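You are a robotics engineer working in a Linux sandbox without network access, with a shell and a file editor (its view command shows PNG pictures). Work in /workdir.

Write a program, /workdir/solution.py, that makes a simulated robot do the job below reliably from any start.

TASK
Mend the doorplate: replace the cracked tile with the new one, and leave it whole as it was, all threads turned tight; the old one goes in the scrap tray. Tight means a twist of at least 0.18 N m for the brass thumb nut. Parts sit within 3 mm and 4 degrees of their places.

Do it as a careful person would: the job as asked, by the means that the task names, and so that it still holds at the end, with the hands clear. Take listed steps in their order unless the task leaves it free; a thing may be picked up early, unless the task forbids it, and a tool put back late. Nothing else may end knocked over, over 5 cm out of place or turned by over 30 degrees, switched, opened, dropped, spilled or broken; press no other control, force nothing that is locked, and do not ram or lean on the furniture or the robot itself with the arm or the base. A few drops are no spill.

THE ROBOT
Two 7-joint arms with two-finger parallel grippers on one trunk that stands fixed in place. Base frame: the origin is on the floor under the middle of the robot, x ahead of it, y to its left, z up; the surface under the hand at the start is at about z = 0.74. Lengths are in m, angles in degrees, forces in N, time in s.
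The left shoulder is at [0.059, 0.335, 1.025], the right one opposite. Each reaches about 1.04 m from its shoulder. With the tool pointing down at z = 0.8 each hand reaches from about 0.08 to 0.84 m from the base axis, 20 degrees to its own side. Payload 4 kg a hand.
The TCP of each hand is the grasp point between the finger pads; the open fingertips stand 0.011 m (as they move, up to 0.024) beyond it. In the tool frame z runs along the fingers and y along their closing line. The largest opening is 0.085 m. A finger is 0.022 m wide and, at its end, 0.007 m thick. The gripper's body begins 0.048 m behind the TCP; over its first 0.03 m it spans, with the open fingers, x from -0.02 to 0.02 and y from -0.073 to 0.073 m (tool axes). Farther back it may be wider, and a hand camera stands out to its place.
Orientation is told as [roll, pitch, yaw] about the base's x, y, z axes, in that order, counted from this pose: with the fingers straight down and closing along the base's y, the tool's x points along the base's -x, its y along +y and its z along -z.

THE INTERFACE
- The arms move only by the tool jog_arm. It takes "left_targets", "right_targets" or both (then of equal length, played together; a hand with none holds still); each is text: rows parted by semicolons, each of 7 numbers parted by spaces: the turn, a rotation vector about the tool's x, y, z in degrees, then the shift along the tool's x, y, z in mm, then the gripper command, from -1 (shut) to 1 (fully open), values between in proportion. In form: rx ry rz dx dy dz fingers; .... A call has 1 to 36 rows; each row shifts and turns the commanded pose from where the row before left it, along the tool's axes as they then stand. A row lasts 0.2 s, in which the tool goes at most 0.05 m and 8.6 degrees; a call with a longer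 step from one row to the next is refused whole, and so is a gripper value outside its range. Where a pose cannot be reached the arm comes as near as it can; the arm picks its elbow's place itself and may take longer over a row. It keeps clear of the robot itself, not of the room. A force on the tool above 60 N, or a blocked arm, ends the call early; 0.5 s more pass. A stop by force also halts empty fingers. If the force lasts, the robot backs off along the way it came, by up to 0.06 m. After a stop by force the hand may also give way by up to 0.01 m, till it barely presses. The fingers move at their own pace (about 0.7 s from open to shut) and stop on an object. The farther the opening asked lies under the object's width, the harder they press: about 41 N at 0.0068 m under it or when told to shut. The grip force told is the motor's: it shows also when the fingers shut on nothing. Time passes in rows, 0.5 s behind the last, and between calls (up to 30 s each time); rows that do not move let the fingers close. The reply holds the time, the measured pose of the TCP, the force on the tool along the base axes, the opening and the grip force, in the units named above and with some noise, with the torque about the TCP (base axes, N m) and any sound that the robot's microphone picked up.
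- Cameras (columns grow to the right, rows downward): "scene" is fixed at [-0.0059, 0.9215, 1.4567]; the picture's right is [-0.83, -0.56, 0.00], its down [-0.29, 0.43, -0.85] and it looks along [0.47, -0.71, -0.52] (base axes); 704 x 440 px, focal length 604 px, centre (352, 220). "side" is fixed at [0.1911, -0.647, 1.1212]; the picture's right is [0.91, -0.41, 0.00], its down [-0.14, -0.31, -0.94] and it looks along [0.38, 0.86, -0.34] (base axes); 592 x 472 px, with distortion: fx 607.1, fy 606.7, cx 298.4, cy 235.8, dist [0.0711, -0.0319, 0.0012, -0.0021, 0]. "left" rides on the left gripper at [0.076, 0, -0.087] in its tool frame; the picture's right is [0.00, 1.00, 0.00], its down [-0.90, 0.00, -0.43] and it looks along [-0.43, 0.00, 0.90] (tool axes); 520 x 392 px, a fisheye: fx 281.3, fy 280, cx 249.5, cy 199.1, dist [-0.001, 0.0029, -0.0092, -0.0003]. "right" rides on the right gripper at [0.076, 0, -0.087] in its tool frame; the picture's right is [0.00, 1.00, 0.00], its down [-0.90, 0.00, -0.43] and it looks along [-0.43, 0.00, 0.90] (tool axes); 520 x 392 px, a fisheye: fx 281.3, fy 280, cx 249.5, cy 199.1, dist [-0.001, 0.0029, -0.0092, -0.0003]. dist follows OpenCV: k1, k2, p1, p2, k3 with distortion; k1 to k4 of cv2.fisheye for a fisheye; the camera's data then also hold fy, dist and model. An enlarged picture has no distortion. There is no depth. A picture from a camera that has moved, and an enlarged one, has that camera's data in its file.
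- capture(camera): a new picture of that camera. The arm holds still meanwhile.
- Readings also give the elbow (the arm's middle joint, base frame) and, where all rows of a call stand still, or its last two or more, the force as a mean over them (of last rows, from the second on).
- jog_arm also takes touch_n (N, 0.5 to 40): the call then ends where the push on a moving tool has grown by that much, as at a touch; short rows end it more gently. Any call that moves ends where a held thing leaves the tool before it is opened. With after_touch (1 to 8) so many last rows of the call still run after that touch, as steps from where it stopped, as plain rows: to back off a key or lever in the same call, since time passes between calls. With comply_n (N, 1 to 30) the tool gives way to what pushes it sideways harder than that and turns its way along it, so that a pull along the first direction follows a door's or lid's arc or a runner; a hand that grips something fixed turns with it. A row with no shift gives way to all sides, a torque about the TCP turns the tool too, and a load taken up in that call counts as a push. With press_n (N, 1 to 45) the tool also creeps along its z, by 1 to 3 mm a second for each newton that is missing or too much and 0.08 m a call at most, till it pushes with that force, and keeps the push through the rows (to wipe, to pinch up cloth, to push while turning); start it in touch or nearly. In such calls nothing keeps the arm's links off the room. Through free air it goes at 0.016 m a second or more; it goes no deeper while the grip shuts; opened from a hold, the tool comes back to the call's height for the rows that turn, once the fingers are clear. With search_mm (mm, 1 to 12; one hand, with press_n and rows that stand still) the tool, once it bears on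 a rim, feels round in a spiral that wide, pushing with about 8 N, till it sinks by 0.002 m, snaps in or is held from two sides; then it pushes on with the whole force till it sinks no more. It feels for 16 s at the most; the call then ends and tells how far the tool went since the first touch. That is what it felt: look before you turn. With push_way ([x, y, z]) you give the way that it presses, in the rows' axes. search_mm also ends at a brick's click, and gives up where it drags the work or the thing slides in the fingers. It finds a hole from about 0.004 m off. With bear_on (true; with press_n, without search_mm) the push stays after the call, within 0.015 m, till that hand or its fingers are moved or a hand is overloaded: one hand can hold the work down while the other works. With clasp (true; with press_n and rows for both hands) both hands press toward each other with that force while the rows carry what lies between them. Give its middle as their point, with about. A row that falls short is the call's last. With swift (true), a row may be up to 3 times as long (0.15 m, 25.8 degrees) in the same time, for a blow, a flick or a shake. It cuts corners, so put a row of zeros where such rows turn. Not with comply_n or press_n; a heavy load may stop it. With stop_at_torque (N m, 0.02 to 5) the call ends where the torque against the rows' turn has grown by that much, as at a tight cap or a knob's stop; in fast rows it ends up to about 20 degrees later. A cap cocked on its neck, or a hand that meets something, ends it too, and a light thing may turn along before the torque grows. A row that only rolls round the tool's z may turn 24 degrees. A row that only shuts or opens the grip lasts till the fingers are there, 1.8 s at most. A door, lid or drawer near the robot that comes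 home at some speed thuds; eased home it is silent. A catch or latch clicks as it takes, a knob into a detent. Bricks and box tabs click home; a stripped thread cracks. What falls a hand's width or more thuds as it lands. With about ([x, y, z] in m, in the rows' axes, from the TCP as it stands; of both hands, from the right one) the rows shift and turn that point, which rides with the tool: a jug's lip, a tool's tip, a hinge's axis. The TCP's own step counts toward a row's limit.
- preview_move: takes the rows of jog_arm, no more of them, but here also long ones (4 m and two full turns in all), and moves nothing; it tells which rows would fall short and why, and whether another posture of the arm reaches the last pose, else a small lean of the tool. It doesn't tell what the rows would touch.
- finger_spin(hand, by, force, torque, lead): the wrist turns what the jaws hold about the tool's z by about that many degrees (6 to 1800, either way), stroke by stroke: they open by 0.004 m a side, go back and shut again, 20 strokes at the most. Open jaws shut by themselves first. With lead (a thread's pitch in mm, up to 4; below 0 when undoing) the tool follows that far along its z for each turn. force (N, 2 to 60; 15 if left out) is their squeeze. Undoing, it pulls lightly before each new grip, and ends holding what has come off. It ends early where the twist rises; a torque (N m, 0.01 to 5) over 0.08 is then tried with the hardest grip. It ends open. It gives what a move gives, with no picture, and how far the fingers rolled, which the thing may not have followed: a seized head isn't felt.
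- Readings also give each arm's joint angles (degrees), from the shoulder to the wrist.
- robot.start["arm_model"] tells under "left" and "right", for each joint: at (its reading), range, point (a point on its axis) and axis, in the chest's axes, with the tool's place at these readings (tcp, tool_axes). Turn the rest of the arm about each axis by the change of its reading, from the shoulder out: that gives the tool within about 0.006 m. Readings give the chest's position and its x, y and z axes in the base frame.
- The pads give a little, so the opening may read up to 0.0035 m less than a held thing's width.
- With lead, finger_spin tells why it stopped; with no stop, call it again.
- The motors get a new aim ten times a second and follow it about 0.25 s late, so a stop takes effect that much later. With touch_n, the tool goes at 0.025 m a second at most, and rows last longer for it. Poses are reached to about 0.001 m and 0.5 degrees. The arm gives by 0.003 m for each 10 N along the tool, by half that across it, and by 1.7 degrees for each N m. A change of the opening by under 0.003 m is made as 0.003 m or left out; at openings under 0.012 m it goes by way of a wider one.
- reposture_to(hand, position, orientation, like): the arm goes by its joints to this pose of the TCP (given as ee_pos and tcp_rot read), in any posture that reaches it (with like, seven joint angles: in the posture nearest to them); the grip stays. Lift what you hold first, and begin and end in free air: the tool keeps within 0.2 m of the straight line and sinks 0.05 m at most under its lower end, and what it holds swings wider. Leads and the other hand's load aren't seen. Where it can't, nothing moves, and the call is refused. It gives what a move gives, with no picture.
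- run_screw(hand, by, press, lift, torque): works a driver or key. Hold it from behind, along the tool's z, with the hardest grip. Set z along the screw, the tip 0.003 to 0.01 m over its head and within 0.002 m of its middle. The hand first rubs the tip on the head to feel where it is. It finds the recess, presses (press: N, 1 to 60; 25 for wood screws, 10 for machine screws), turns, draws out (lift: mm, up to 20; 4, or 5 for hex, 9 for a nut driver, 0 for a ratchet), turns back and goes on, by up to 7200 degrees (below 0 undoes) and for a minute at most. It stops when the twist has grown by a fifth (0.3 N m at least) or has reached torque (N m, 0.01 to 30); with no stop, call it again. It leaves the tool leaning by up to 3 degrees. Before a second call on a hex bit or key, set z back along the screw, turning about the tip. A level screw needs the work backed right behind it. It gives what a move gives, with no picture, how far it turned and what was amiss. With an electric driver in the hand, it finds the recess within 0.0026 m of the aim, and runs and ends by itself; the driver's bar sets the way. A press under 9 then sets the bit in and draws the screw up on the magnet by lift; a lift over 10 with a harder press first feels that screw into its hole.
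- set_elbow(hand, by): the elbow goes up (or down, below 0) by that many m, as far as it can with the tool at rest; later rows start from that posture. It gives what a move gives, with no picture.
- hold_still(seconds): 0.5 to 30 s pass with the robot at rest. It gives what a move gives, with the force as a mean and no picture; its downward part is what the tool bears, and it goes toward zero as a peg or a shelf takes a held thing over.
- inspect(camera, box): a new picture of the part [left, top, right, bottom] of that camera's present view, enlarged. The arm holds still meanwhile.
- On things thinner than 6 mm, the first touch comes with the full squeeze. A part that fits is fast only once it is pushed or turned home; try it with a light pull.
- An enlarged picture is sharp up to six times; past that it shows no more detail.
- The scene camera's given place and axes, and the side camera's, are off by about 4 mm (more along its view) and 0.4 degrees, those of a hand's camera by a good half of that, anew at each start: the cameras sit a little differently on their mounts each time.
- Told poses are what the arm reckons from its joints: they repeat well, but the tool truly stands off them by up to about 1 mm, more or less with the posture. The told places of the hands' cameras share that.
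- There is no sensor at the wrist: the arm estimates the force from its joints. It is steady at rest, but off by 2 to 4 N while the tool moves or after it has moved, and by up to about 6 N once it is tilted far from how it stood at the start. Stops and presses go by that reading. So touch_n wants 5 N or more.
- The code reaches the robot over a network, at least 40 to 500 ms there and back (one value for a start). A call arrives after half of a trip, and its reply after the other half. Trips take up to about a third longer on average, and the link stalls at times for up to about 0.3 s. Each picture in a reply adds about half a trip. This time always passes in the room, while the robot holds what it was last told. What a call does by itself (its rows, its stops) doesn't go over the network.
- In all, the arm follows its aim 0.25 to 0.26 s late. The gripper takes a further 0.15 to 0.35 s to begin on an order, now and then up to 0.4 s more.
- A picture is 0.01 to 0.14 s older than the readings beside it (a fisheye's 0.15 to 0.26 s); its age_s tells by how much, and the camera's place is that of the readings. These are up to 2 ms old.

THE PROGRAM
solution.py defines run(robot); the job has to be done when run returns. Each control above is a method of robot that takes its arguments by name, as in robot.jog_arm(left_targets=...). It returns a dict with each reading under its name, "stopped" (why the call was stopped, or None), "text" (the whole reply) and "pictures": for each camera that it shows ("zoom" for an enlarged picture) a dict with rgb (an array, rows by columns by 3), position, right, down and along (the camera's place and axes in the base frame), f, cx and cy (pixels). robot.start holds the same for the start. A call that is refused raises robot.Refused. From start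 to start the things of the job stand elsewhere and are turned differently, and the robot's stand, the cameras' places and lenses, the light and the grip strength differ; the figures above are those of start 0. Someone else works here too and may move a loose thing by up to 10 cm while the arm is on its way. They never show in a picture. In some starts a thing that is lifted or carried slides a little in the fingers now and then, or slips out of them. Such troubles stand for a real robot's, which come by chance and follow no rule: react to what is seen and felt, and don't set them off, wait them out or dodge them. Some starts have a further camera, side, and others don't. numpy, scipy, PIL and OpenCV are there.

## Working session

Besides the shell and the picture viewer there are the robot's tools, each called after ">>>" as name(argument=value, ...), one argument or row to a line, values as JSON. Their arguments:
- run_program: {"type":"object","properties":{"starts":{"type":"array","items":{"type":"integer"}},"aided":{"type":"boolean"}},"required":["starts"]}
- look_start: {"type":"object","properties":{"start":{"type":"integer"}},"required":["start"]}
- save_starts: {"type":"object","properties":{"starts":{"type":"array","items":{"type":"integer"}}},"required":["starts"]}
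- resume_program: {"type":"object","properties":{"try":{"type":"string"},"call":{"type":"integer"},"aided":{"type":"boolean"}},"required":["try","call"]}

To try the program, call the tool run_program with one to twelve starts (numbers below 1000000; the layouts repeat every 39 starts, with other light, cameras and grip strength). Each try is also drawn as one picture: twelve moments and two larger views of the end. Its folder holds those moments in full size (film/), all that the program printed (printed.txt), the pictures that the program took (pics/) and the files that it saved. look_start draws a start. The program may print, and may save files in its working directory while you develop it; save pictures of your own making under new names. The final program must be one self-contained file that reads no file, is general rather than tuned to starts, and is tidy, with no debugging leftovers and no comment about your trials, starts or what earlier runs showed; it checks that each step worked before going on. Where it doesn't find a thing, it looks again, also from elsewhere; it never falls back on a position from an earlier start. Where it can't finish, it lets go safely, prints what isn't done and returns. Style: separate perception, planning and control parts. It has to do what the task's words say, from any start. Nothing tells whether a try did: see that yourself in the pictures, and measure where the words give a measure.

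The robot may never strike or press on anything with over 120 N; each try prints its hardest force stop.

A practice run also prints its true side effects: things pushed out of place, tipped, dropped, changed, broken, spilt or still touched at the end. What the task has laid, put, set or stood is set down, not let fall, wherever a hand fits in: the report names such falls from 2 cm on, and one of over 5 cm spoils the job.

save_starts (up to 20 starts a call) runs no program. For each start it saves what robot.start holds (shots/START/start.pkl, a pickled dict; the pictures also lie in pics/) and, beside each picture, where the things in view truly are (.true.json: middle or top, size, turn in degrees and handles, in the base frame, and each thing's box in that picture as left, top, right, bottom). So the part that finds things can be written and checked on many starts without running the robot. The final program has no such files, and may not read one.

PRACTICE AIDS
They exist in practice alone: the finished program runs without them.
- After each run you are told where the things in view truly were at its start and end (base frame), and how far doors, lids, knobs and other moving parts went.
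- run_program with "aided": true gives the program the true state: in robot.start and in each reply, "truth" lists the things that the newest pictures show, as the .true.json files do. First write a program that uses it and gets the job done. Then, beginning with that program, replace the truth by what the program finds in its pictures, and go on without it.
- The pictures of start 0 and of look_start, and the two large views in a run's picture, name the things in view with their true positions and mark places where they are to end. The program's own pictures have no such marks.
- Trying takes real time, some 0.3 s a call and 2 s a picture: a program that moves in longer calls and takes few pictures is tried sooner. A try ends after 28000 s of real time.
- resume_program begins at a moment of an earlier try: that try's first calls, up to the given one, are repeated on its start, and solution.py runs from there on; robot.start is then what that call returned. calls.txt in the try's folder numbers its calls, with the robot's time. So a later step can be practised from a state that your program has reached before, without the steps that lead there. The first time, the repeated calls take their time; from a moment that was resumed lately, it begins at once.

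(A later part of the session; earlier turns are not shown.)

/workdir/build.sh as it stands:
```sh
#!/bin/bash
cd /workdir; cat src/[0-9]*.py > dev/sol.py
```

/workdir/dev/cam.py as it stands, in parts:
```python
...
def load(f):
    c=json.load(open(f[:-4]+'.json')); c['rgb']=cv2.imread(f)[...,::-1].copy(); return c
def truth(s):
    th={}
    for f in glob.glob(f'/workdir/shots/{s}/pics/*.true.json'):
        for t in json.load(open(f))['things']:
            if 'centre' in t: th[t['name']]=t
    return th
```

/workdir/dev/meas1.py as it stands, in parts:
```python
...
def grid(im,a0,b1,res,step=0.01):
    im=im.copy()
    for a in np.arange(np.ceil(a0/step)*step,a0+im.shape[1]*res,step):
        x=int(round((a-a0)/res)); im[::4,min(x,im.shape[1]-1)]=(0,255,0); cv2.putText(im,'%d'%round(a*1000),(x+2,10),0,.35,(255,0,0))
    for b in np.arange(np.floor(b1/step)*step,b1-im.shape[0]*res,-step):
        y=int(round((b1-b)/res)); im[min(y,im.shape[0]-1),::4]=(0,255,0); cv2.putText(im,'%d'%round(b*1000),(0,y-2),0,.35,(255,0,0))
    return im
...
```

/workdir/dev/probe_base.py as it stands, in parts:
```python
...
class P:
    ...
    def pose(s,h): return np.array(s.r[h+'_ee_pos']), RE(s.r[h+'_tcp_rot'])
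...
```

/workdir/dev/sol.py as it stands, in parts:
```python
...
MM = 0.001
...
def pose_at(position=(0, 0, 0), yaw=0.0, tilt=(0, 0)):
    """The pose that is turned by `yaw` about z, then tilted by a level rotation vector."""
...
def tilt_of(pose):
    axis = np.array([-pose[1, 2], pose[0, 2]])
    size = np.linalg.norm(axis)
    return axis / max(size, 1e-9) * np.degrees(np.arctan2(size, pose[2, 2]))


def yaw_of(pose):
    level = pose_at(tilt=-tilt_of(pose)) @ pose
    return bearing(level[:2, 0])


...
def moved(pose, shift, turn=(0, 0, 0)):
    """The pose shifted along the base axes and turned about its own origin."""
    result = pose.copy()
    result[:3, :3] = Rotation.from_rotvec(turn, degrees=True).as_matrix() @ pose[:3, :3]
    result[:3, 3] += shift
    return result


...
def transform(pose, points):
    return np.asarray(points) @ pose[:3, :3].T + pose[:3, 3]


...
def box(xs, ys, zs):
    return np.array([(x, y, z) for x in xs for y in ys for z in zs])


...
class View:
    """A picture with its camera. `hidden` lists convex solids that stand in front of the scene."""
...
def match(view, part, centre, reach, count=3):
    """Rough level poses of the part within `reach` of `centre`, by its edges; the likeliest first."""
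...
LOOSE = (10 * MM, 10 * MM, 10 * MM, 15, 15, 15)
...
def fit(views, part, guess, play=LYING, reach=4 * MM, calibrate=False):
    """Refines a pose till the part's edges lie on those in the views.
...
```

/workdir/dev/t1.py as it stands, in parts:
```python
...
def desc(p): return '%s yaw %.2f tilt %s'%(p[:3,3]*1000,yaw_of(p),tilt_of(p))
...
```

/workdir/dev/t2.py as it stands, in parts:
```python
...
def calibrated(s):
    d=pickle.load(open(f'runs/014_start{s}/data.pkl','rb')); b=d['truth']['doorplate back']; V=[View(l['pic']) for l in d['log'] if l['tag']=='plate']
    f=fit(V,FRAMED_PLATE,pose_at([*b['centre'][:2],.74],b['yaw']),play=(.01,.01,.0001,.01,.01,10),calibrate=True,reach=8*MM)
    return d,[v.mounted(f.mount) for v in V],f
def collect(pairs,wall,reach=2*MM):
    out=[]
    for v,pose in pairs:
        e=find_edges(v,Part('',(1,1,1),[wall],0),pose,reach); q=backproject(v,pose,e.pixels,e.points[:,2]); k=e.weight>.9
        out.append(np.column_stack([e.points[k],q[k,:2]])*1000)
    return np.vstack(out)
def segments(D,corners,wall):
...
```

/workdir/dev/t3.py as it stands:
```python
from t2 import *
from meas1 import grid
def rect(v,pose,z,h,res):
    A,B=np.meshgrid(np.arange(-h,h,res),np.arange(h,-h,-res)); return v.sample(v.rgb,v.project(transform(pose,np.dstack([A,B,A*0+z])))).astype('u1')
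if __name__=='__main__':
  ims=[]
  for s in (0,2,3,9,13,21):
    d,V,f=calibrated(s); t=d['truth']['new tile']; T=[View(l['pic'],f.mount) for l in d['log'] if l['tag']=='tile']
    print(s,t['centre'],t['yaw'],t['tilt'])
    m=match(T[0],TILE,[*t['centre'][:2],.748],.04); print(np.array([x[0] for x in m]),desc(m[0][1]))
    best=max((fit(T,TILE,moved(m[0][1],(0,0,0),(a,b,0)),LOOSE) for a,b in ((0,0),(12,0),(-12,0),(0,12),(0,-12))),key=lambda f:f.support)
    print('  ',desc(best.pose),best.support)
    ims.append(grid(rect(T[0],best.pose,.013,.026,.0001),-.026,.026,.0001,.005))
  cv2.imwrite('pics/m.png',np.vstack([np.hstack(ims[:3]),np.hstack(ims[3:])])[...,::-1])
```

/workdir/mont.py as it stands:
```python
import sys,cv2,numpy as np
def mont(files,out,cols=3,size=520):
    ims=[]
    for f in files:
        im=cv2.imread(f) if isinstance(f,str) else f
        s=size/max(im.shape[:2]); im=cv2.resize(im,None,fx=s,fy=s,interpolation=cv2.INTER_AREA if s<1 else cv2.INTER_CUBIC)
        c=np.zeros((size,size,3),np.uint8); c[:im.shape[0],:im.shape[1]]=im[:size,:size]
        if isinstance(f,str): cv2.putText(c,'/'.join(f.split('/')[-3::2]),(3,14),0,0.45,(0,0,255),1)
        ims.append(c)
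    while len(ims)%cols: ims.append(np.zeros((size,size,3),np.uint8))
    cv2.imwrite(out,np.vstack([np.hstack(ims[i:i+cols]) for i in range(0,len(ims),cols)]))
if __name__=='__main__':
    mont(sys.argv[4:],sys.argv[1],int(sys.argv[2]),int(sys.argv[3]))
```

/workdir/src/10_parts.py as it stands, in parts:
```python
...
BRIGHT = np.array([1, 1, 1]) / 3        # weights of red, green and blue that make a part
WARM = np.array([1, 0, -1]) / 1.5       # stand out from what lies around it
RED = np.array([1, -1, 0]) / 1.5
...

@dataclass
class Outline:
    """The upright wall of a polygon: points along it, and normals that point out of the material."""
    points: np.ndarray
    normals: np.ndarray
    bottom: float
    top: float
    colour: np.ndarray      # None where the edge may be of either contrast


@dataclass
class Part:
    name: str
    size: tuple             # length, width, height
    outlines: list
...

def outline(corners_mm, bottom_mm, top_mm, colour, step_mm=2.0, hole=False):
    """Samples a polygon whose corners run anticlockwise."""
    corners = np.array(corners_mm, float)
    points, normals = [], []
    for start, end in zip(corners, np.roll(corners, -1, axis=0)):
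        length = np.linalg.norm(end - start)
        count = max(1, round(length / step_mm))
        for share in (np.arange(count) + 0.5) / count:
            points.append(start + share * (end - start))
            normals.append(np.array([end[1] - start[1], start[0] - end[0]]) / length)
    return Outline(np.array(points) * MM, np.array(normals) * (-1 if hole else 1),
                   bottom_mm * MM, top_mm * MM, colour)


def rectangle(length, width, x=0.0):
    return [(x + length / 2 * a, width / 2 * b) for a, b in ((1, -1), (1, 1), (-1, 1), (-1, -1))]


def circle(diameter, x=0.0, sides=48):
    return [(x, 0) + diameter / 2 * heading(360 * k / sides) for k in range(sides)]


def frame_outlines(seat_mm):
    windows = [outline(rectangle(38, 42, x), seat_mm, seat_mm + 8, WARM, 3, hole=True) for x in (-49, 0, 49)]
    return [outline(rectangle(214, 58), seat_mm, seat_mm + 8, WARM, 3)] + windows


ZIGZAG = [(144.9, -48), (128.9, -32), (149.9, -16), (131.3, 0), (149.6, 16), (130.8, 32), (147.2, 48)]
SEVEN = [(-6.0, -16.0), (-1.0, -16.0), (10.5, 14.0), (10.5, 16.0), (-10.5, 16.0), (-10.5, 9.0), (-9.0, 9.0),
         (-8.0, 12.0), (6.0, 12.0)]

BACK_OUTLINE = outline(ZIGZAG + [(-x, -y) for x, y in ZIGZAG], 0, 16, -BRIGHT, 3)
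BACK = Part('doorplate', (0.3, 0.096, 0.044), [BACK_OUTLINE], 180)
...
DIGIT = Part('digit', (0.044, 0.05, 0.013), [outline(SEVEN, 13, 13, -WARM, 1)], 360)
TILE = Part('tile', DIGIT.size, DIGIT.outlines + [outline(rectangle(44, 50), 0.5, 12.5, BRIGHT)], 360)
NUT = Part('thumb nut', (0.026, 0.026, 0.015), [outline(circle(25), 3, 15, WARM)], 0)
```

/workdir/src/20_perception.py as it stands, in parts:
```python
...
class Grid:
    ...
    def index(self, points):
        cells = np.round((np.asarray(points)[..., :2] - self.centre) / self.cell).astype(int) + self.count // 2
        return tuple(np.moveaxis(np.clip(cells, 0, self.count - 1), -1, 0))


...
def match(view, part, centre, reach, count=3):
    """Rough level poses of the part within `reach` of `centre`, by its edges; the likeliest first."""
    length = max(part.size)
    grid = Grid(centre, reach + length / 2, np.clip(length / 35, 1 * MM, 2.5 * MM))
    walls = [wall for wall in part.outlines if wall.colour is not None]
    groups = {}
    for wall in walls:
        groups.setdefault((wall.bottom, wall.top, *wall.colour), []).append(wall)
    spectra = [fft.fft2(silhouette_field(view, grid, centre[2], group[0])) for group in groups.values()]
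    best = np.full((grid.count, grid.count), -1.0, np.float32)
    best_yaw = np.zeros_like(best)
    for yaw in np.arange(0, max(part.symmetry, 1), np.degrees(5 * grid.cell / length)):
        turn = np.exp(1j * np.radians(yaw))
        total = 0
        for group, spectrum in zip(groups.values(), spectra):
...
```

View /workdir/pics/m.png

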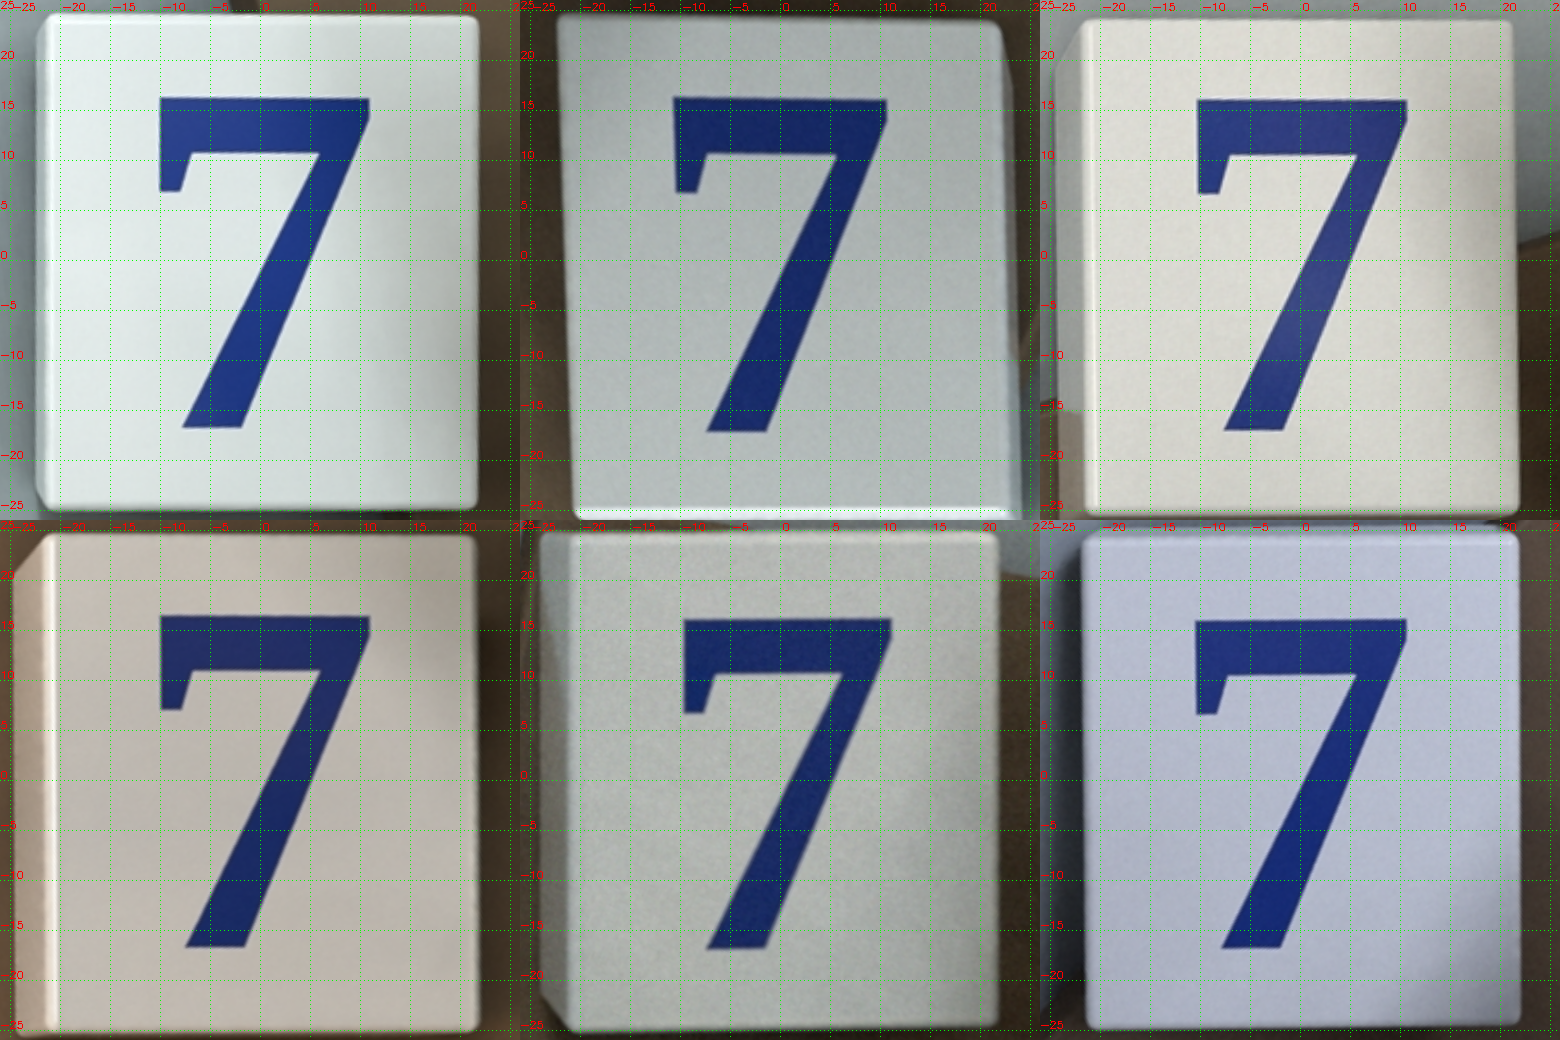

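```bash
cd /workdir && python3 - <<'E'
import re
p='src/10_parts.py'; s=open(p).read()
s=re.sub(r'SEVEN = \[.*?\]\n','SEVEN = [(-8.15, -16.5), (-2.35, -16.5), (10.5, 14.6), (10.5, 16.5), (-10.5, 16.5), (-10.5, 7.15),\n         (-8.45, 7.15), (-7.35, 11.0), (5.45, 11.0)]\n',s,flags=re.S)
open(p,'w').write(s)
E
./build.sh; cat > dev/t4.py <<'E'
from t3 import *
pairs=[]
for s in (0,2,3,9,13,21):
    d,V,f=calibrated(s); t=d['truth']['new tile']; T=[View(l['pic'],f.mount) for l in d['log'] if l['tag']=='tile']
    print(s,t['centre'],t['yaw'],t['tilt'])
    for v in T:
        m=match(v,TILE,[*t['centre'][:2],.748],.04)
        for part in (DIGIT,TILE):
            F=[fit([v],part,moved(m[0][1],(0,0,0),(a,b,0)),LOOSE) for a,b in ((0,0),(12,0),(-12,0),(0,12),(0,-12))]
            best=max(F,key=lambda f:f.support)
            print('  %.2f'%m[0][0],part.name,transform(best.pose,(0,0,.0065))*1000,'%.1f'%yaw_of(best.pose),tilt_of(best.pose),np.array([f.support for f in F]))
        pairs.append((v,best.pose))
segments(collect(pairs,TILE.outlines[0],1*MM),SEVEN,TILE.outlines[0])
segments(collect(pairs,TILE.outlines[1]),rectangle(44,50),TILE.outlines[1])
E
python3 dev/t4.py
```

```text
0 [0.483, -0.213, 0.752] -20.0 13
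  0.79 digit [ 482.69 -212.48  752.38] -20.4 [ -2.17 -13.  ] [1. 1. 1. 1. 1.]
  0.79 tile [ 482.89 -212.34  751.64] -20.0 [ -0.35 -11.95] [1. 1. 1. 1. 1.]
  0.66 digit [ 481.85 -212.31  751.85] -20.0 [ -0.54 -11.76] [1. 1. 1. 1. 1.]
  0.66 tile [ 481.68 -212.18  751.1 ] -20.1 [ -0.73 -12.72] [1. 1. 1. 1. 1.]
2 [0.5, -0.349, 0.754] -153.0 0
  0.79 digit [ 499.58 -349.24  754.39] -152.9 [0.47 0.02] [1. 1. 1. 1. 1.]
  0.79 tile [ 499.74 -349.4   753.8 ] -152.9 [0.26 0.47] [1. 1. 1. 1. 1.]
  0.77 digit [ 498.48 -349.16  754.71] -152.9 [-0.42  0.46] [1. 1. 1. 1. 1.]
  0.77 tile [ 498.29 -348.95  753.94] -153.0 [ 0.19 -0.37] [1.   0.78 0.78 1.   0.78]
3 [0.519, -0.264, 0.753] -25.0 14
  0.80 digit [ 518.33 -263.65  754.37] -25.5 [-14.73   1.59] [1. 1. 1. 1. 1.]
  0.80 tile [ 518.81 -263.79  753.  ] -25.4 [-13.79   2.31] [1. 1. 1. 1. 1.]
  0.72 digit [ 518.69 -263.81  753.98] -25.0 [-14.13   2.9 ] [1. 1. 1. 1. 1.]
  0.72 tile [ 517.57 -263.06  750.74] -25.1 [-13.75   2.92] [0.95 0.95 0.95 0.95 0.95]
9 [0.569, -0.301, 0.754] -50.0 0
  0.86 digit [ 568.65 -300.97  754.73] -49.8 [-0.9  0.3] [1. 1. 1. 1. 1.]
  0.86 tile [ 569.23 -301.05  753.36] -49.3 [0.99 0.06] [1. 1. 1. 1. 1.]
  0.80 digit [ 568.5  -301.03  754.18] -49.6 [0.91 0.75] [1. 1. 1. 1. 1.]
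  0.80 tile [ 568.2  -300.98  753.31] -49.4 [-0.26  0.82] [0.99 0.99 0.99 0.99 0.99]
13 [0.489, -0.31, 0.754] -3.0 0
  0.83 digit [ 488.95 -310.4   754.11] -2.9 [-0.34 -0.17] [1. 1. 1. 1. 1.]
  0.83 tile [ 488.92 -310.37  753.97] -2.9 [-0.    0.46] [1. 1. 1. 1. 1.]
  0.76 digit [ 487.9  -309.87  754.5 ] -2.6 [-0.64  0.86] [1. 1. 1. 1. 1.]
  0.76 tile [ 487.66 -309.61  753.61] -2.8 [-0.41  0.29] [0.94 0.99 0.94 0.94 0.48]
21 [0.478, -0.349, 0.754] 33.0 15
  0.77 digit [ 477.33 -347.92  754.25] 31.8 [ -2.55 -12.42] [1. 1. 1. 1. 1.]
  0.77 tile [ 477.83 -348.11  753.39] 31.9 [ -2.55 -14.02] [1. 1. 1. 1. 1.]
  0.61 digit [ 477.94 -347.89  755.3 ] 32.1 [ -3.04 -14.37] [1. 1. 1. 1. 1.]
  0.61 tile [ 477.1  -347.25  753.04] 31.7 [ -2.06 -14.54] [1. 1. 1. 1. 1.]
[ -8.15 -16.5 ] [ -2.35 -16.5 ]   z13: n  48 a  0.11 b  0.12 sd 0.14  z13: n  48 a  0.11 b  0.12 sd 0.14
[ -2.35 -16.5 ] [10.5 14.6]   z13: n 384 a  0.00 b  0.05 sd 0.03  z13: n 384 a  0.00 b  0.05 sd 0.03
[10.5 14.6] [10.5 16.5] 
[10.5 16.5] [-10.5  16.5]   z13: n 228 a  0.02 b  0.03 sd 0.06  z13: n 228 a  0.02 b  0.03 sd 0.06
[-10.5  16.5] [-10.5    7.15]   z13: n  84 a  0.17 b  0.15 sd 0.08  z13: n  84 a  0.17 b  0.15 sd 0.08
[-10.5    7.15] [-8.45  7.15] 
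[-8.45  7.15] [-7.35 11.  ]   z13: n  24 a -0.19 b -0.16 sd 0.05  z13: n  24 a -0.19 b -0.16 sd 0.05
[-7.35 11.  ] [ 5.45 11.  ]   z13: n 132 a -0.07 b -0.10 sd 0.07  z13: n 132 a -0.07 b -0.10 sd 0.07
[ 5.45 11.  ] [ -8.15 -16.5 ]   z13: n 348 a -0.06 b  0.07 sd 0.06  z13: n 348 a -0.06 b  0.07 sd 0.06
[ 22. -25.] [22. 25.]   z12: n 138 a  0.01 b -0.09 sd 0.05  z0: n 137 a  0.04 b  0.01 sd 0.08
[22. 25.] [-22.  25.]   z12: n 160 a -0.04 b -0.07 sd 0.07  z0: n  79 a -0.02 b -0.03 sd 0.05
[-22.  25.] [-22. -25.]   z12: n 161 a  0.00 b -0.06 sd 0.07  z0: n 115 a  0.02 b  0.01 sd 0.03
[-22. -25.] [ 22. -25.]   z12: n 120 a -0.10 b  0.05 sd 0.04  z0: n 120 a -0.22 b -0.02 sd 0.25
```

```bash
cd /workdir && python3 - <<'E'
import re
p='src/10_parts.py'; s=open(p).read()
s=re.sub(r'SEVEN = \[.*?\]\n','SEVEN = [(-8.2, -16.6), (-2.4, -16.6), (10.5, 14.6), (10.5, 16.5), (-10.65, 16.5), (-10.65, 7.15),\n         (-8.6, 7.15), (-7.5, 11.05), (5.5, 11.05)]\n',s,flags=re.S)
s=s.replace('rectangle(44, 50), 0.5, 12.5','rectangle(44, 50), 1, 12')
open(p,'w').write(s)
E
./build.sh; python3 dev/t4.py | grep -E "digit|tile|^[0-9]" | cut -c1-75 | head -15; python3 mont.py pics/m.png 3 520 runs/007_start0/pics/{084,113,116,137}_zoom.png $(ls runs/01[0-3]_start0/pics/*zoom.png | head -2); ls runs/01[0-3]_start0/pics/*zoom.png;  for i in 084 087 113 116 137; do cat runs/007_start0/pics/${i}_zoom.json; echo; done
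```

```text
0 [0.483, -0.213, 0.752] -20.0 13
  0.80 digit [ 482.96 -212.36  751.67] -20.2 [ -0.54 -12.34] [1. 1. 1. 1. 1
  0.80 tile [ 482.74 -212.31  752.08] -20.1 [ -0.38 -12.06] [1. 1. 1. 1. 1.
  0.68 digit [ 481.69 -212.26  751.34] -20.0 [ -0.78 -12.04] [1. 1. 1. 1. 1
  0.68 tile [ 481.99 -212.31  752.  ] -20.1 [ -0.45 -12.08] [1. 1. 1. 1. 1.
2 [0.5, -0.349, 0.754] -153.0 0
  0.79 digit [ 499.84 -349.54  753.57] -153.0 [-0.    0.35] [1. 1. 1. 1. 1.
  0.79 tile [ 499.49 -349.23  754.57] -152.9 [0.39 0.18] [1. 1. 1. 1. 1.]
  0.76 digit [ 498.24 -349.    753.97] -153.1 [-0.03 -0.1 ] [1. 1. 1. 1. 1.
  0.76 tile [ 498.57 -349.11  754.81] -153.1 [ 0.14 -0.21] [1.   0.82 0.82 
3 [0.519, -0.264, 0.753] -25.0 14
  0.80 digit [ 518.88 -263.74  753.21] -25.4 [-14.05   1.52] [1. 1. 1. 1. 1
  0.80 tile [ 518.54 -263.66  753.74] -25.4 [-13.9    2.19] [1. 1. 1. 1. 1.
  0.72 digit [ 518.54 -263.72  753.43] -25.1 [-14.25   2.41] [1. 1. 1. 1. 1
  0.72 tile [ 518.62 -263.76  753.61] -25.0 [-14.27   2.55] [0.91 0.91 0.91
runs/010_start0/pics/179_zoom.png
runs/010_start0/pics/192_zoom.png
runs/010_start0/pics/214_zoom.png
runs/010_start0/pics/231_zoom.png
runs/011_start0/pics/232_zoom.png
runs/011_start0/pics/239_zoom.png
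runs/011_start0/pics/245_zoom.png
runs/011_start0/pics/252_zoom.png
runs/011_start0/pics/258_zoom.png
runs/011_start0/pics/265_zoom.png
runs/012_start0/pics/240_zoom.png
runs/012_start0/pics/245_zoom.png
runs/012_start0/pics/248_zoom.png
runs/012_start0/pics/252_zoom.png
runs/012_start0/pics/255_zoom.png
runs/012_start0/pics/258_zoom.png
runs/012_start0/pics/262_zoom.png
runs/012_start0/pics/266_zoom.png
runs/012_start0/pics/269_zoom.png
runs/012_start0/pics/272_zoom.png
runs/012_start0/pics/275_zoom.png
runs/012_start0/pics/279_zoom.png
runs/012_start0/pics/282_zoom.png
runs/012_start0/pics/283_zoom.png
runs/013_start0/pics/285_zoom.png
runs/013_start0/pics/311_zoom.png
runs/013_start0/pics/314_zoom.png
runs/013_start0/pics/324_zoom.png
runs/013_start0/pics/340_zoom.png
{"position": [0.1911, -0.647, 1.1212], "right": [0.914, -0.4057, 0.0], "down": [-0.1379, -0.3107, -0.9404], "along": [0.3815, 0.8596, -0.3399], "f": 3001.9, "cx": -8.0, "cy": -201.7, "age_s": 0.044}
{"position": [0.5272, -0.1556, 0.9233], "right": [-0.9999, 0.0108, -0.0006], "down": [0.0096, 0.9042, 0.427], "along": [0.0052, 0.427, -0.9043], "f": 856.9, "cx": 258.0, "cy": 222.3, "age_s": 0.25}
{"position": [0.4187, -0.1964, 0.8535], "right": [-0.9998, 0.0201, -0.0031], "down": [0.0167, 0.9004, 0.4347], "along": [0.0115, 0.4346, -0.9006], "f": 856.9, "cx": 258.0, "cy": 222.3, "age_s": 0.24}
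{"position": [0.4178, -0.1953, 0.9264], "right": [-0.9998, 0.0194, -0.0032], "down": [0.0161, 0.9004, 0.4348], "along": [0.0114, 0.4347, -0.9006], "f": 850.4, "cx": 258.0, "cy": 325.0, "age_s": 0.234}
{"position": [0.5307, 0.0256, 0.9264], "right": [-1.0, -0.0032, -0.001], "down": [-0.0033, 0.9018, 0.4322], "along": [-0.0005, 0.4322, -0.9018], "f": 856.9, "cx": 258.0, "cy": 222.3, "age_s": 0.242}
```

View /workdir/pics/m.png

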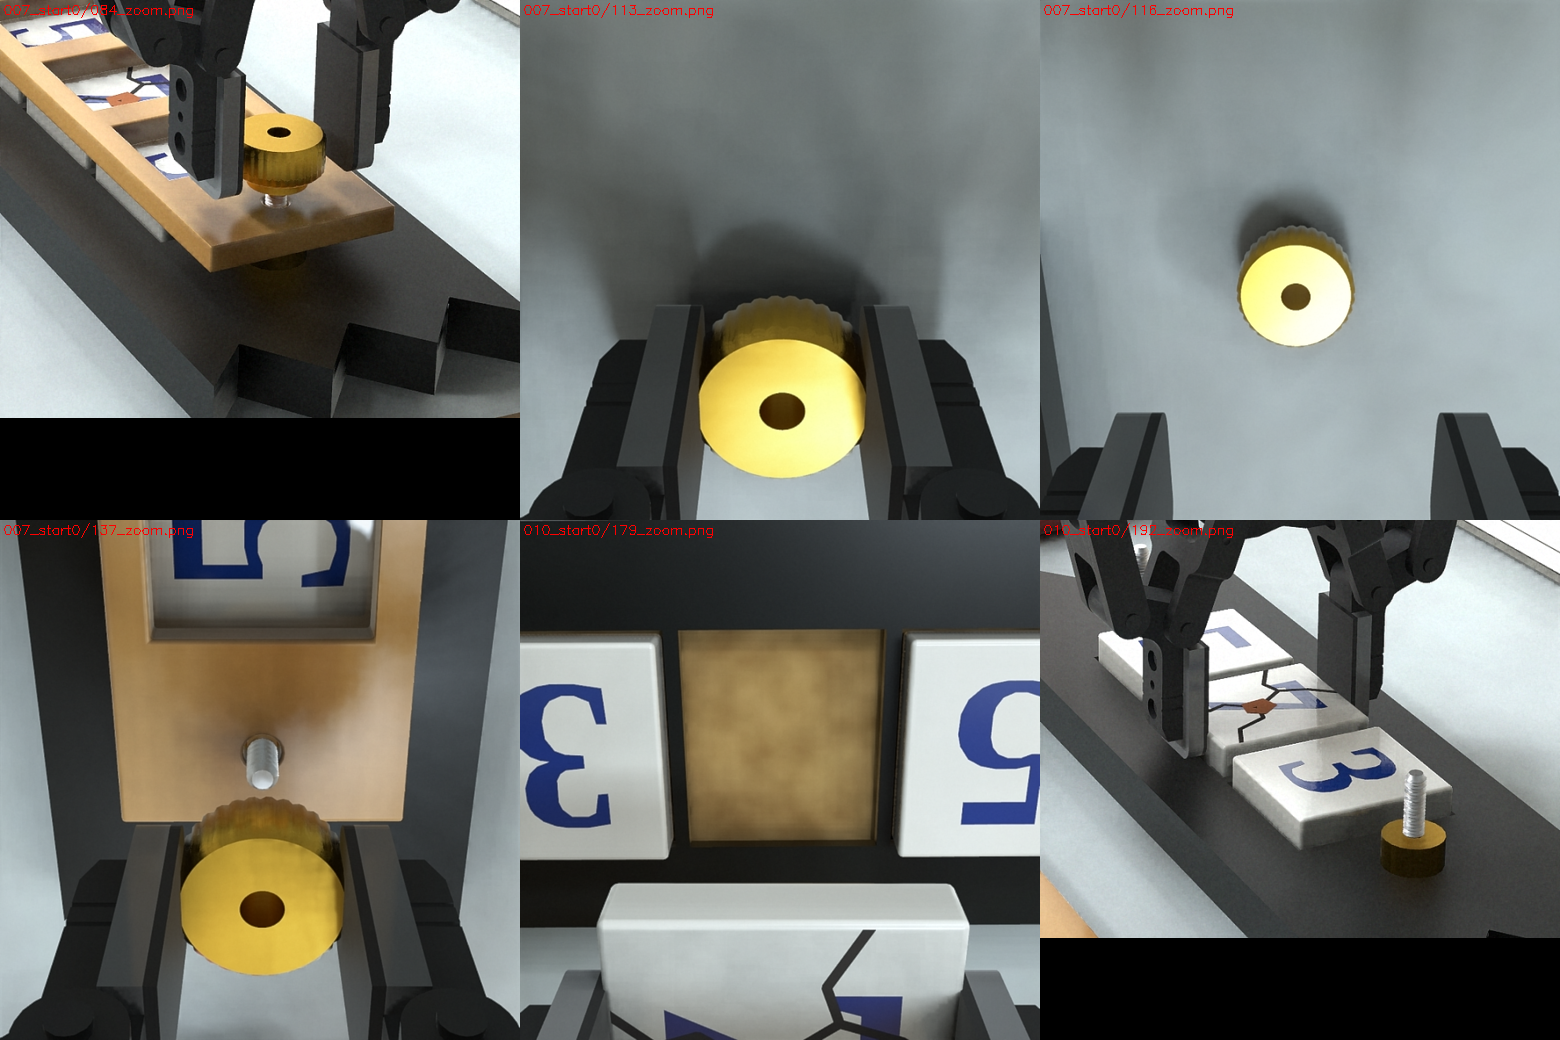

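```bash
cd /workdir && cat > dev/t5.py <<'E'
from t3 import *
from cam import load
d,V,f=calibrated(0); M=f.mount
def circ(v,pose,dia,x,z,col,reach=1.2*MM):
    w=outline(circle(dia,x),z,z,col,1); D=collect([(v,pose)],w,reach)[:,3:]
    k=np.ones(len(D),bool)
    for _ in range(4):
        c=np.linalg.lstsq(np.column_stack([2*D[k],np.ones(k.sum())]),(D[k]**2).sum(1),rcond=None)[0]; r=np.sqrt(c[2]+c[0]**2+c[1]**2); e=abs(np.linalg.norm(D-c[:2],axis=1)-r); k=e<max(.08,np.percentile(e,70))
    return 'c %s d %.2f n %d e %.2f'%(c[:2],2*r,len(D),np.median(e))
v=View(load('runs/007_start0/pics/116_zoom.png'),M); m=match(v,NUT,[.42,-.12,.74],.05); print([round(x[0],2) for x in m],desc(m[0][1]))
p=fit([v],Part('',NUT.size,[outline(circle(6.5),15,15,None,1)],0),m[0][1],(.01,.01,1e-5,.01,.01,1),2*MM).pose
print('disc',circ(v,p,24.4,0,15,None),'hole',circ(v,p,6.5,0,15,None))
v=View(load('runs/008_start0/pics/164_zoom.png'),M); m=match(v,BACK,[.53,.012,.74],.05); g=fit([v],BACK,m[0][1]); print([round(x[0],2) for x in m],desc(g.pose),g.support,g.in_view)
for x in (-91,91): print('spacer',circ(v,g.pose,18,x,25,WARM),' tip',circ(v,g.pose,4.5,x,44,None))
for fn in ('008_start0/pics/176','010_start0/pics/179'):
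    v=View(load(f'runs/{fn}_zoom.png'),M); h=fit([v],BACK,g.pose,(.001,.001,.0003,.1,.1,1)); print(desc(h.pose),h.support,h.in_view)
    w=outline(rectangle(46,52),16,16,-WARM,2,hole=True); segments(collect([(v,h.pose)],w),rectangle(46,52),w)
    cv2.imwrite('pics/a.png',grid(rect(v,h.pose,.016,.035,.0001),-.035,.035,.0001,.005)[...,::-1])
v=View(load('runs/008_start0/pics/147_zoom.png'),M); h=fit([v],FRAMED_PLATE,g.pose); print(desc(h.pose),h.support,h.in_view)
for x in (-91,91):
    try: print('hole',circ(v,h.pose,8.2,x,33,None),' tip',circ(v,h.pose,4.5,x,44,None))
    except Exception as e: pass
ims=[]
for fn,k in (('087',-1),('137',1)):
    v=View(load(f'runs/007_start0/pics/{fn}_zoom.png'),M); h=fit([v],FRAMED_PLATE,g.pose); print(desc(h.pose),h.support,h.in_view)
    ims.append(grid(rect(v,h.pose@pose_at((k*.091,0,0)),.044,.014,.00004),-.014,.014,.00004,.002))
cv2.imwrite('pics/m.png',np.hstack([cv2.imread('pics/a.png')[:700,:700]]+[i[:700,:700,::-1] for i in ims]))
E
python3 dev/t5.py
```

```text
[np.float32(0.87), np.float32(0.25), np.float32(0.14)] [ 420. -119.  740.] yaw 0.00 tilt [-0.  0.]
disc c [ 0.01 -0.02] d 24.05 n 96 e 0.01 hole c [0.01 0.  ] d 6.41 n 48 e 0.00
[np.float32(0.67), np.float32(0.49), np.float32(0.18)] [531.62  11.61 738.69] yaw 90.22 tilt [0.08 0.01] 0.9011857707509882 0.8664383561643836
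spacer c [-92.43   0.36] d 18.29 n 21 e 0.02  tip c [-91.27  -0.32] d 4.03 n 33 e 0.18
spacer c [90.89  0.26] d 18.29 n 42 e 0.02  tip c [91.11  0.11] d 4.06 n 43 e 0.06
[530.25  11.62 738.63] yaw 89.62 tilt [0.08 0.01] 0.7272727272727273 0.1506849315068493
[ 23. -26.] [23. 26.]   z16: n  24 a -0.42 b -0.94 sd 0.01  z16: n  24 a -0.42 b -0.94 sd 0.01
[23. 26.] [-23.  26.]   z16: n  16 a -1.10 b -1.47 sd 0.01  z16: n  16 a -1.10 b -1.47 sd 0.01
[-23.  26.] [-23. -26.]   z16: n  24 a  1.07 b  0.64 sd 0.01  z16: n  24 a  1.07 b  0.64 sd 0.01
[-23. -26.] [ 23. -26.] 
[530.19  11.62 738.62] yaw 89.63 tilt [0.08 0.01] 0.7441860465116279 0.14726027397260275
[ 23. -26.] [23. 26.]   z16: n  24 a -0.52 b -1.03 sd 0.01  z16: n  24 a -0.52 b -1.03 sd 0.01
[23. 26.] [-23.  26.]   z16: n  15 a -1.21 b -1.59 sd 0.01  z16: n  15 a -1.21 b -1.59 sd 0.01
[-23.  26.] [-23. -26.]   z16: n  24 a  1.02 b  0.59 sd 0.02  z16: n  24 a  1.02 b  0.59 sd 0.02
[-23. -26.] [ 23. -26.] 
[530.96  10.37 740.17] yaw 90.16 tilt [ 0.03 -0.08] 0.771281914670352 0.7239747634069401
hole c [90.8   0.37] d 7.99 n 48 e 0.08  tip c [91.15 -0.06] d 3.98 n 48 e 0.01
[532.81  12.08 738.93] yaw 89.54 tilt [0.07 0.  ] 0.09859825590740719 0.34542586750788645
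[530.52  10.78 739.49] yaw 90.25 tilt [ 0.15 -0.01] 0.5726855991533885 0.31545741324921134
```

View /workdir/pics/m.png

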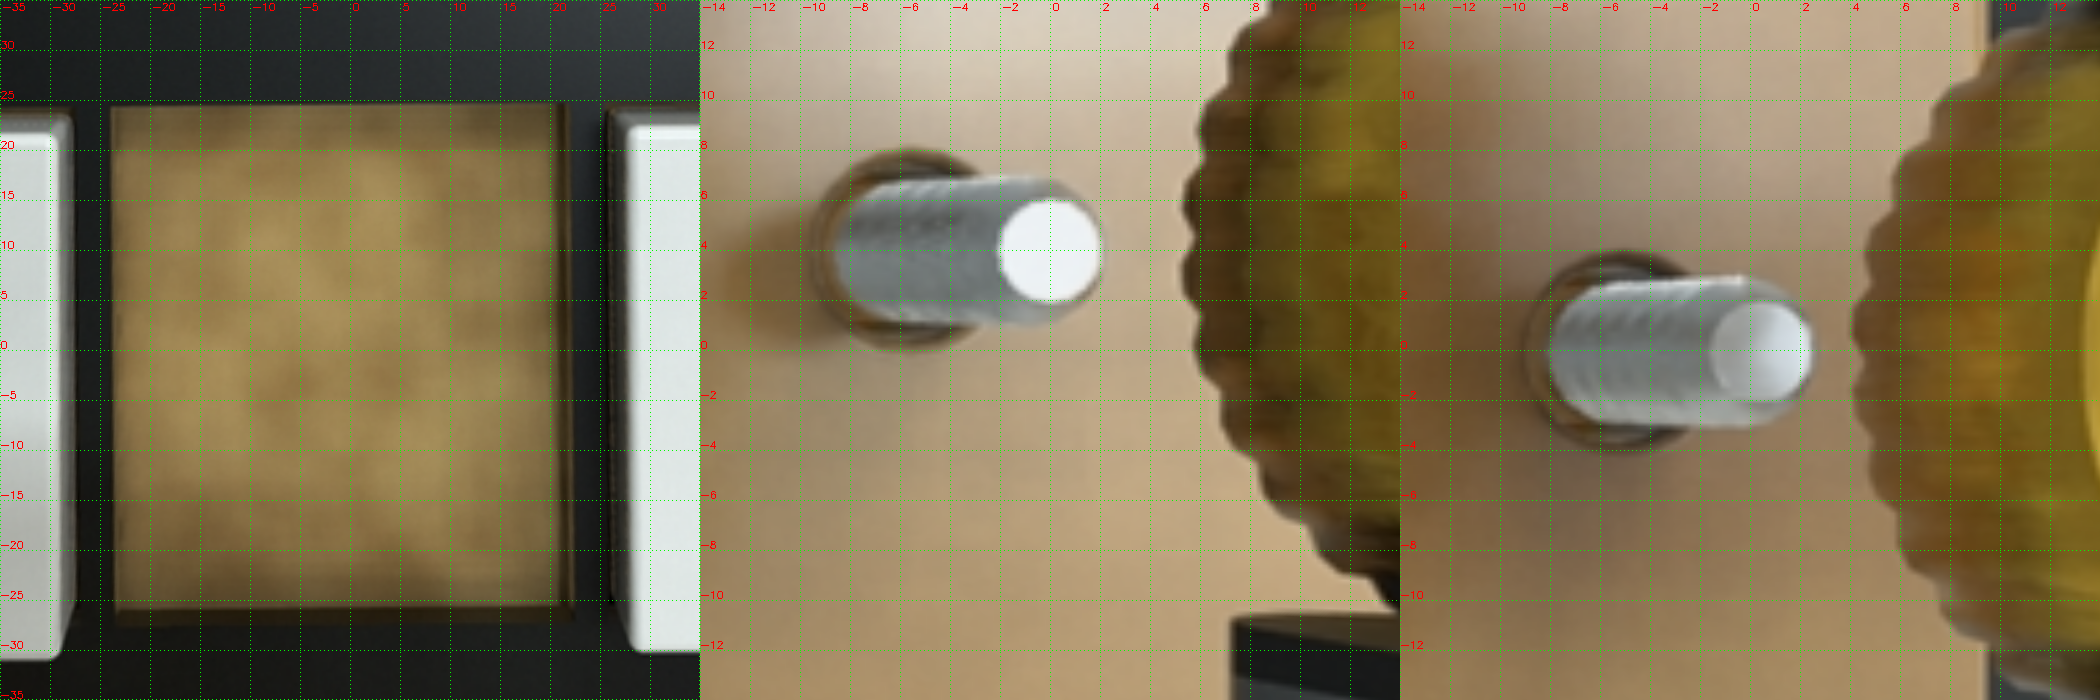

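```bash
cd /workdir && python3 - <<'E'
p='src/10_parts.py'; s=open(p).read()
i=s.index('@dataclass\nclass Part'); j=s.index('def outline(')
s=s[:i]+'''@dataclass
class Part:
    name: str
    size: tuple             # length, width, height
    symmetry: int           # the turn that leaves its look unchanged; 0 for a round part
    rough: list             # the outlines by which it is found
    outlines: list          # the outlines by which it is measured

    def hull(self, pose, margin=0.0):
        x, y, z = np.array(self.size) / 2 + margin
        return transform(pose, box((-x, x), (-y, y), (-margin, 2 * z - margin)))


'''+s[j:]
i=s.index('BACK_OUTLINE =')
s=s[:i]+'''BACK_EDGE = [outline(ZIGZAG + [(-x, -y) for x, y in ZIGZAG], 0, 16, -BRIGHT, 3)]
SPACERS = [outline(circle(18, x), 25, 25, WARM) for x in (-91, 91)]
TILE_ROW = [outline(rectangle(142, 50), 16, 24, BRIGHT, 3)]
DIGIT_EDGE = [outline(SEVEN, 13, 13, -WARM, 1)]
TILE_EDGES = DIGIT_EDGE + [outline(rectangle(44, 50), 1, 12, BRIGHT)]
TRAY_EDGE = [outline(rectangle(120, 110), 2, 24, RED, 4)]
NUT_FACE = [outline(circle(24), 15, 15, None), outline(circle(6.4, sides=24), 15, 15, None)]

PLATE = Part('doorplate', (0.3, 0.096, 0.044), 180, BACK_EDGE + frame_outlines(25), BACK_EDGE)
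BARE_PLATE = Part('doorplate', PLATE.size, 180, BACK_EDGE + SPACERS + TILE_ROW, BACK_EDGE + SPACERS)
FRAME = Part('tile frame', (0.214, 0.058, 0.008), 180, frame_outlines(0), frame_outlines(0))
TILE = Part('tile', (0.044, 0.05, 0.013), 360, TILE_EDGES, TILE_EDGES)
DIGIT = Part('digit', TILE.size, 360, DIGIT_EDGE, DIGIT_EDGE)
NUT = Part('thumb nut', (0.026, 0.026, 0.015), 0, [outline(circle(25.5), 5, 14, WARM)], NUT_FACE)
STUD_TIP = Part('stud', (0.006, 0.006, 0), 0, [], [outline(circle(4, sides=24), 0, 0, None)])
TRAY = Part('scrap tray', (0.12, 0.11, 0.024), 180, TRAY_EDGE, TRAY_EDGE)


'''
open(p,'w').write(s)
p='src/20_perception.py'; s=open(p).read()
s=s.replace("    walls = [wall for wall in part.outlines if wall.colour is not None]\n","").replace("for wall in walls","for wall in part.rough")
open(p,'w').write(s)
E
./build.sh; cat > dev/t6.py <<'E'
from t1 import *
from cam import truth
for s in range(39):
    st=pickle.load(open(f'shots/{s}/start.pkl','rb')); T=truth(s); line='%2d'%s
    for part,name,z in ((PLATE,'doorplate back',.74),(TILE,'new tile',.748),(TRAY,'scrap tray',.74)):
        line+=' |'
        for c in ('right','left','scene','side'):
            if c not in st['pictures']: line+='     -    '; continue
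            v=View(st['pictures'][c]); m=match(v,part,[.6,-.05,z],.55,4)
            k=[i for i,x in enumerate(m) if np.linalg.norm(x[1][:2,3]-T[name]['centre'][:2])<.03]
            o=max(x[0] for i,x in enumerate(m) if i not in k[:1])
            line+=' %s %2d/%2d  '%(k[0] if k else '.',100*m[k[0]][0] if k else 0,100*o)
    print(line,flush=True)
E
time python3 dev/t6.py
```

```text
 0 | 0 74/46   0 70/40   0 66/40   0 51/40   | 0 75/38   .  0/33   0 33/31   0 68/35   | 0 54/32   0 72/24   0 82/27   0 62/31  
 1 | 0 54/30   0 30/23   0 60/33   0 31/22   | 0 46/30   0 37/29   0 71/37   0 39/35   | 0 74/27   0 76/25   0 66/25   0 58/28  
 2 | 0 79/47   0 78/49   0 71/47   0 49/33   | 0 62/41   .  0/31   0 56/34   0 69/32   | 0 69/29   0 67/25   0 56/30   0 67/31  
 3 | 0 63/40   0 64/39   0 61/32   0 59/40   | 0 78/39   .  0/33   0 65/38   0 38/37   | 0 52/31   0 75/24   0 76/29   0 69/29  
 4 | 0 63/34   0 63/32   0 58/35   0 48/29   | 0 67/38   0 45/33   0 69/33   0 47/33   | 0 72/29   0 69/24   0 67/26   0 68/27  
 5 | 0 74/50   0 68/39   0 68/44   0 36/29   | 0 76/40   3 32/34   0 48/34   0 36/30   | 0 32/29   0 75/30   0 67/28   0 73/28  
 6 | 0 74/48   0 71/44   0 57/33   0 49/34   | 0 64/37   .  0/38   0 38/26   1 37/38   | 0 80/34   0 74/26   0 77/28   0 77/26  
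 7 | 0 72/43   0 64/35   0 78/46   0 43/28   | 0 59/36   .  0/32   0 68/35   0 43/31   | 0 66/32   0 79/23   0 79/34   0 77/28  
 8 | 0 71/41   0 70/45   0 64/39   0 40/29   | 0 61/40   .  0/32   0 40/30   .  0/32   | 0 69/29   0 78/25   0 74/24   0 58/28  
 9 | 0 54/28   0 78/48   0 67/37   0 54/40   | 0 73/38   .  0/35   0 61/37   0 70/35   | 0 49/31   0 74/27   .  0/24   0 77/44  
10 | 0 67/46   0 65/38   0 63/43   0 54/40   | 0 68/42   0 52/38   0 49/35   0 61/36   | 0 46/29   0 61/26   0 81/32   0 68/34  
11 | 0 62/44   0 79/48   0 74/44   0 53/34   | 0 70/41   0 51/38   0 60/34   0 51/36   | 0 64/39   0 79/27   0 80/31   0 80/28  
12 | 0 64/35   0 74/49   0 61/43   0 52/36   | 0 70/36   .  0/35   0 40/28   0 57/34   | 0 39/26   0 77/27   0 76/33   0 80/28  
13 | 0 77/48   0 68/37   0 73/46   0 32/24   | 0 70/46   .  0/38   0 54/36   1 36/38   | 0 68/32   0 73/27   0 66/30   0 74/32  
14 | 0 76/46   0 68/41   0 76/47   0 36/23   | 0 73/40   .  0/36   0 56/36   0 48/38   | 0 72/29   0 79/25   0 81/36   0 78/27  
15 | 0 77/46   0 67/37   0 72/44   0 29/24   | 0 70/44   0 50/36   0 57/35   1 32/32   | 0 76/32   0 78/29   0 75/26   0 75/30  
16 | 0 66/36   0 73/47   0 65/41   0 43/32   | 0 60/34   .  0/35   0 52/32   0 65/32   | 0 70/27   0 70/26   0 77/26   0 56/33  
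17 | 0 66/45   0 72/43   0 55/31   0 49/29   | 0 75/44   0 55/36   0 67/33   0 47/31   | 0 62/28   0 72/30   0 79/36   0 83/29  
18 | 0 65/35   0 59/34   0 64/45   0 42/29   | 0 67/36   .  0/33   0 46/34   0 33/28   | 0 77/35   0 70/22   0 70/34   0 71/26  
19 | 0 47/24   0 64/35   0 55/36   0 67/46   | 0 63/38   .  0/40   0 68/32   0 55/31   | 0 80/43   0 72/25   0 78/27   0 79/29  
20 | 0 62/37   0 68/36   0 63/44   0 44/26   | 0 76/38   .  0/37   0 71/33   0 53/36   | 0 77/46   0 72/28   0 76/31   0 82/30  
21 | 0 62/39   0 66/41   0 64/39   0 53/38   | 0 77/37   .  0/36   0 51/34   0 53/38   | 0 80/33   0 80/26   0 79/30   0 66/32  
22 | 0 74/45   0 66/36   0 59/35   0 49/35   | 0 72/40   0 52/36   0 40/33   0 54/34   | 0 70/40   0 70/27   0 62/27   0 36/31  
23 | 0 54/30   0 77/47   0 71/49   0 42/23   | 0 77/36   .  0/41   0 65/37   .  0/33   | 0 38/31   0 73/27   0 64/28   0 73/28  
24 | 0 45/24   0 39/31   0 54/37   0 54/39   | 0 56/34   .  0/23   0 54/31   0 54/36   | 0 80/32   0 73/26   0 64/25   0 80/33  
25 | 0 51/30   0 53/36   0 68/46   0 59/41   | 0 50/41   .  0/31   0 56/34   0 44/33   | 0 78/29   0 83/27   0 74/31   0 77/25  
26 | 0 67/43   0 66/38   0 57/37   0 45/34   | 0 68/38   .  0/35   0 68/34   0 58/31   | 0 62/29   0 73/24   0 73/33   0 57/25  
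27 | 0 70/43   0 63/34   0 67/46   0 58/40   | 0 48/37   .  0/36   0 59/32   0 52/36   | 0 77/27   0 73/25   0 60/24   0 79/28  
28 | 0 73/43   0 71/42   0 59/40   0 59/42   | 0 76/42   .  0/34   0 62/33   0 43/34   | 0 71/28   0 75/26   0 76/29   0 76/28  
29 | 0 75/44   0 64/39   0 72/47   0 38/25   | 0 73/37   .  0/32   0 50/33   0 43/34   | 0 78/32   0 80/24   0 73/29   0 76/28  
30 | 0 68/39   0 70/46   0 62/42   0 51/36   | 0 53/34   .  0/34   0 52/34   0 43/32   | 0 60/29   0 67/28   0 59/22   0 60/25  
31 | 0 69/45   0 80/47   0 73/44   0 48/37   | 0 76/38   0 50/38   0 43/33   0 51/33   | 0 41/28   0 84/28   0 77/27   0 71/34  
32 | 0 74/48   0 66/38   0 77/46   0 31/20   | 0 74/41   0 46/38   0 57/33   0 41/34   | 0 74/34   0 77/27   0 83/28   0 74/27  
33 | 0 71/44   0 61/34   0 53/31   0 54/35   | 0 74/38   .  0/37   0 67/35   0 54/33   | 0 67/37   0 77/25   0 72/26   0 79/29  
34 | 0 80/47   0 67/36   0 77/47   0 35/29   | 0 71/38   0 44/35   0 48/35   3 35/39   | 0 73/30   0 74/26   0 70/33   0 79/30  
35 | 0 78/48   0 66/37   0 63/36   0 52/39   | 0 75/41   .  0/36   0 42/27   0 63/31   | 0 76/32   0 77/25   0 67/22   0 55/24  
36 | 0 73/44   0 79/48   0 63/35   0 46/35   | 0 72/36   .  0/38   0 55/33   0 67/33   | 0 72/32   0 78/27   0 65/33   0 59/31  
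37 | 0 71/47   0 53/38   0 68/43   0 43/25   | 0 74/40   .  0/33   0 57/36   0 47/27   | 0 70/28   0 79/26   0 75/24   0 77/34  
38 | 0 63/37   0 78/49   0 72/46   0 41/28   | 0 68/39   .  0/31   .  0/36   0 50/34   | 0 75/32   0 74/27   0 77/41   0 69/35  
real	5m16.037s
user	4m59.280s
sys	0m17.557s
```

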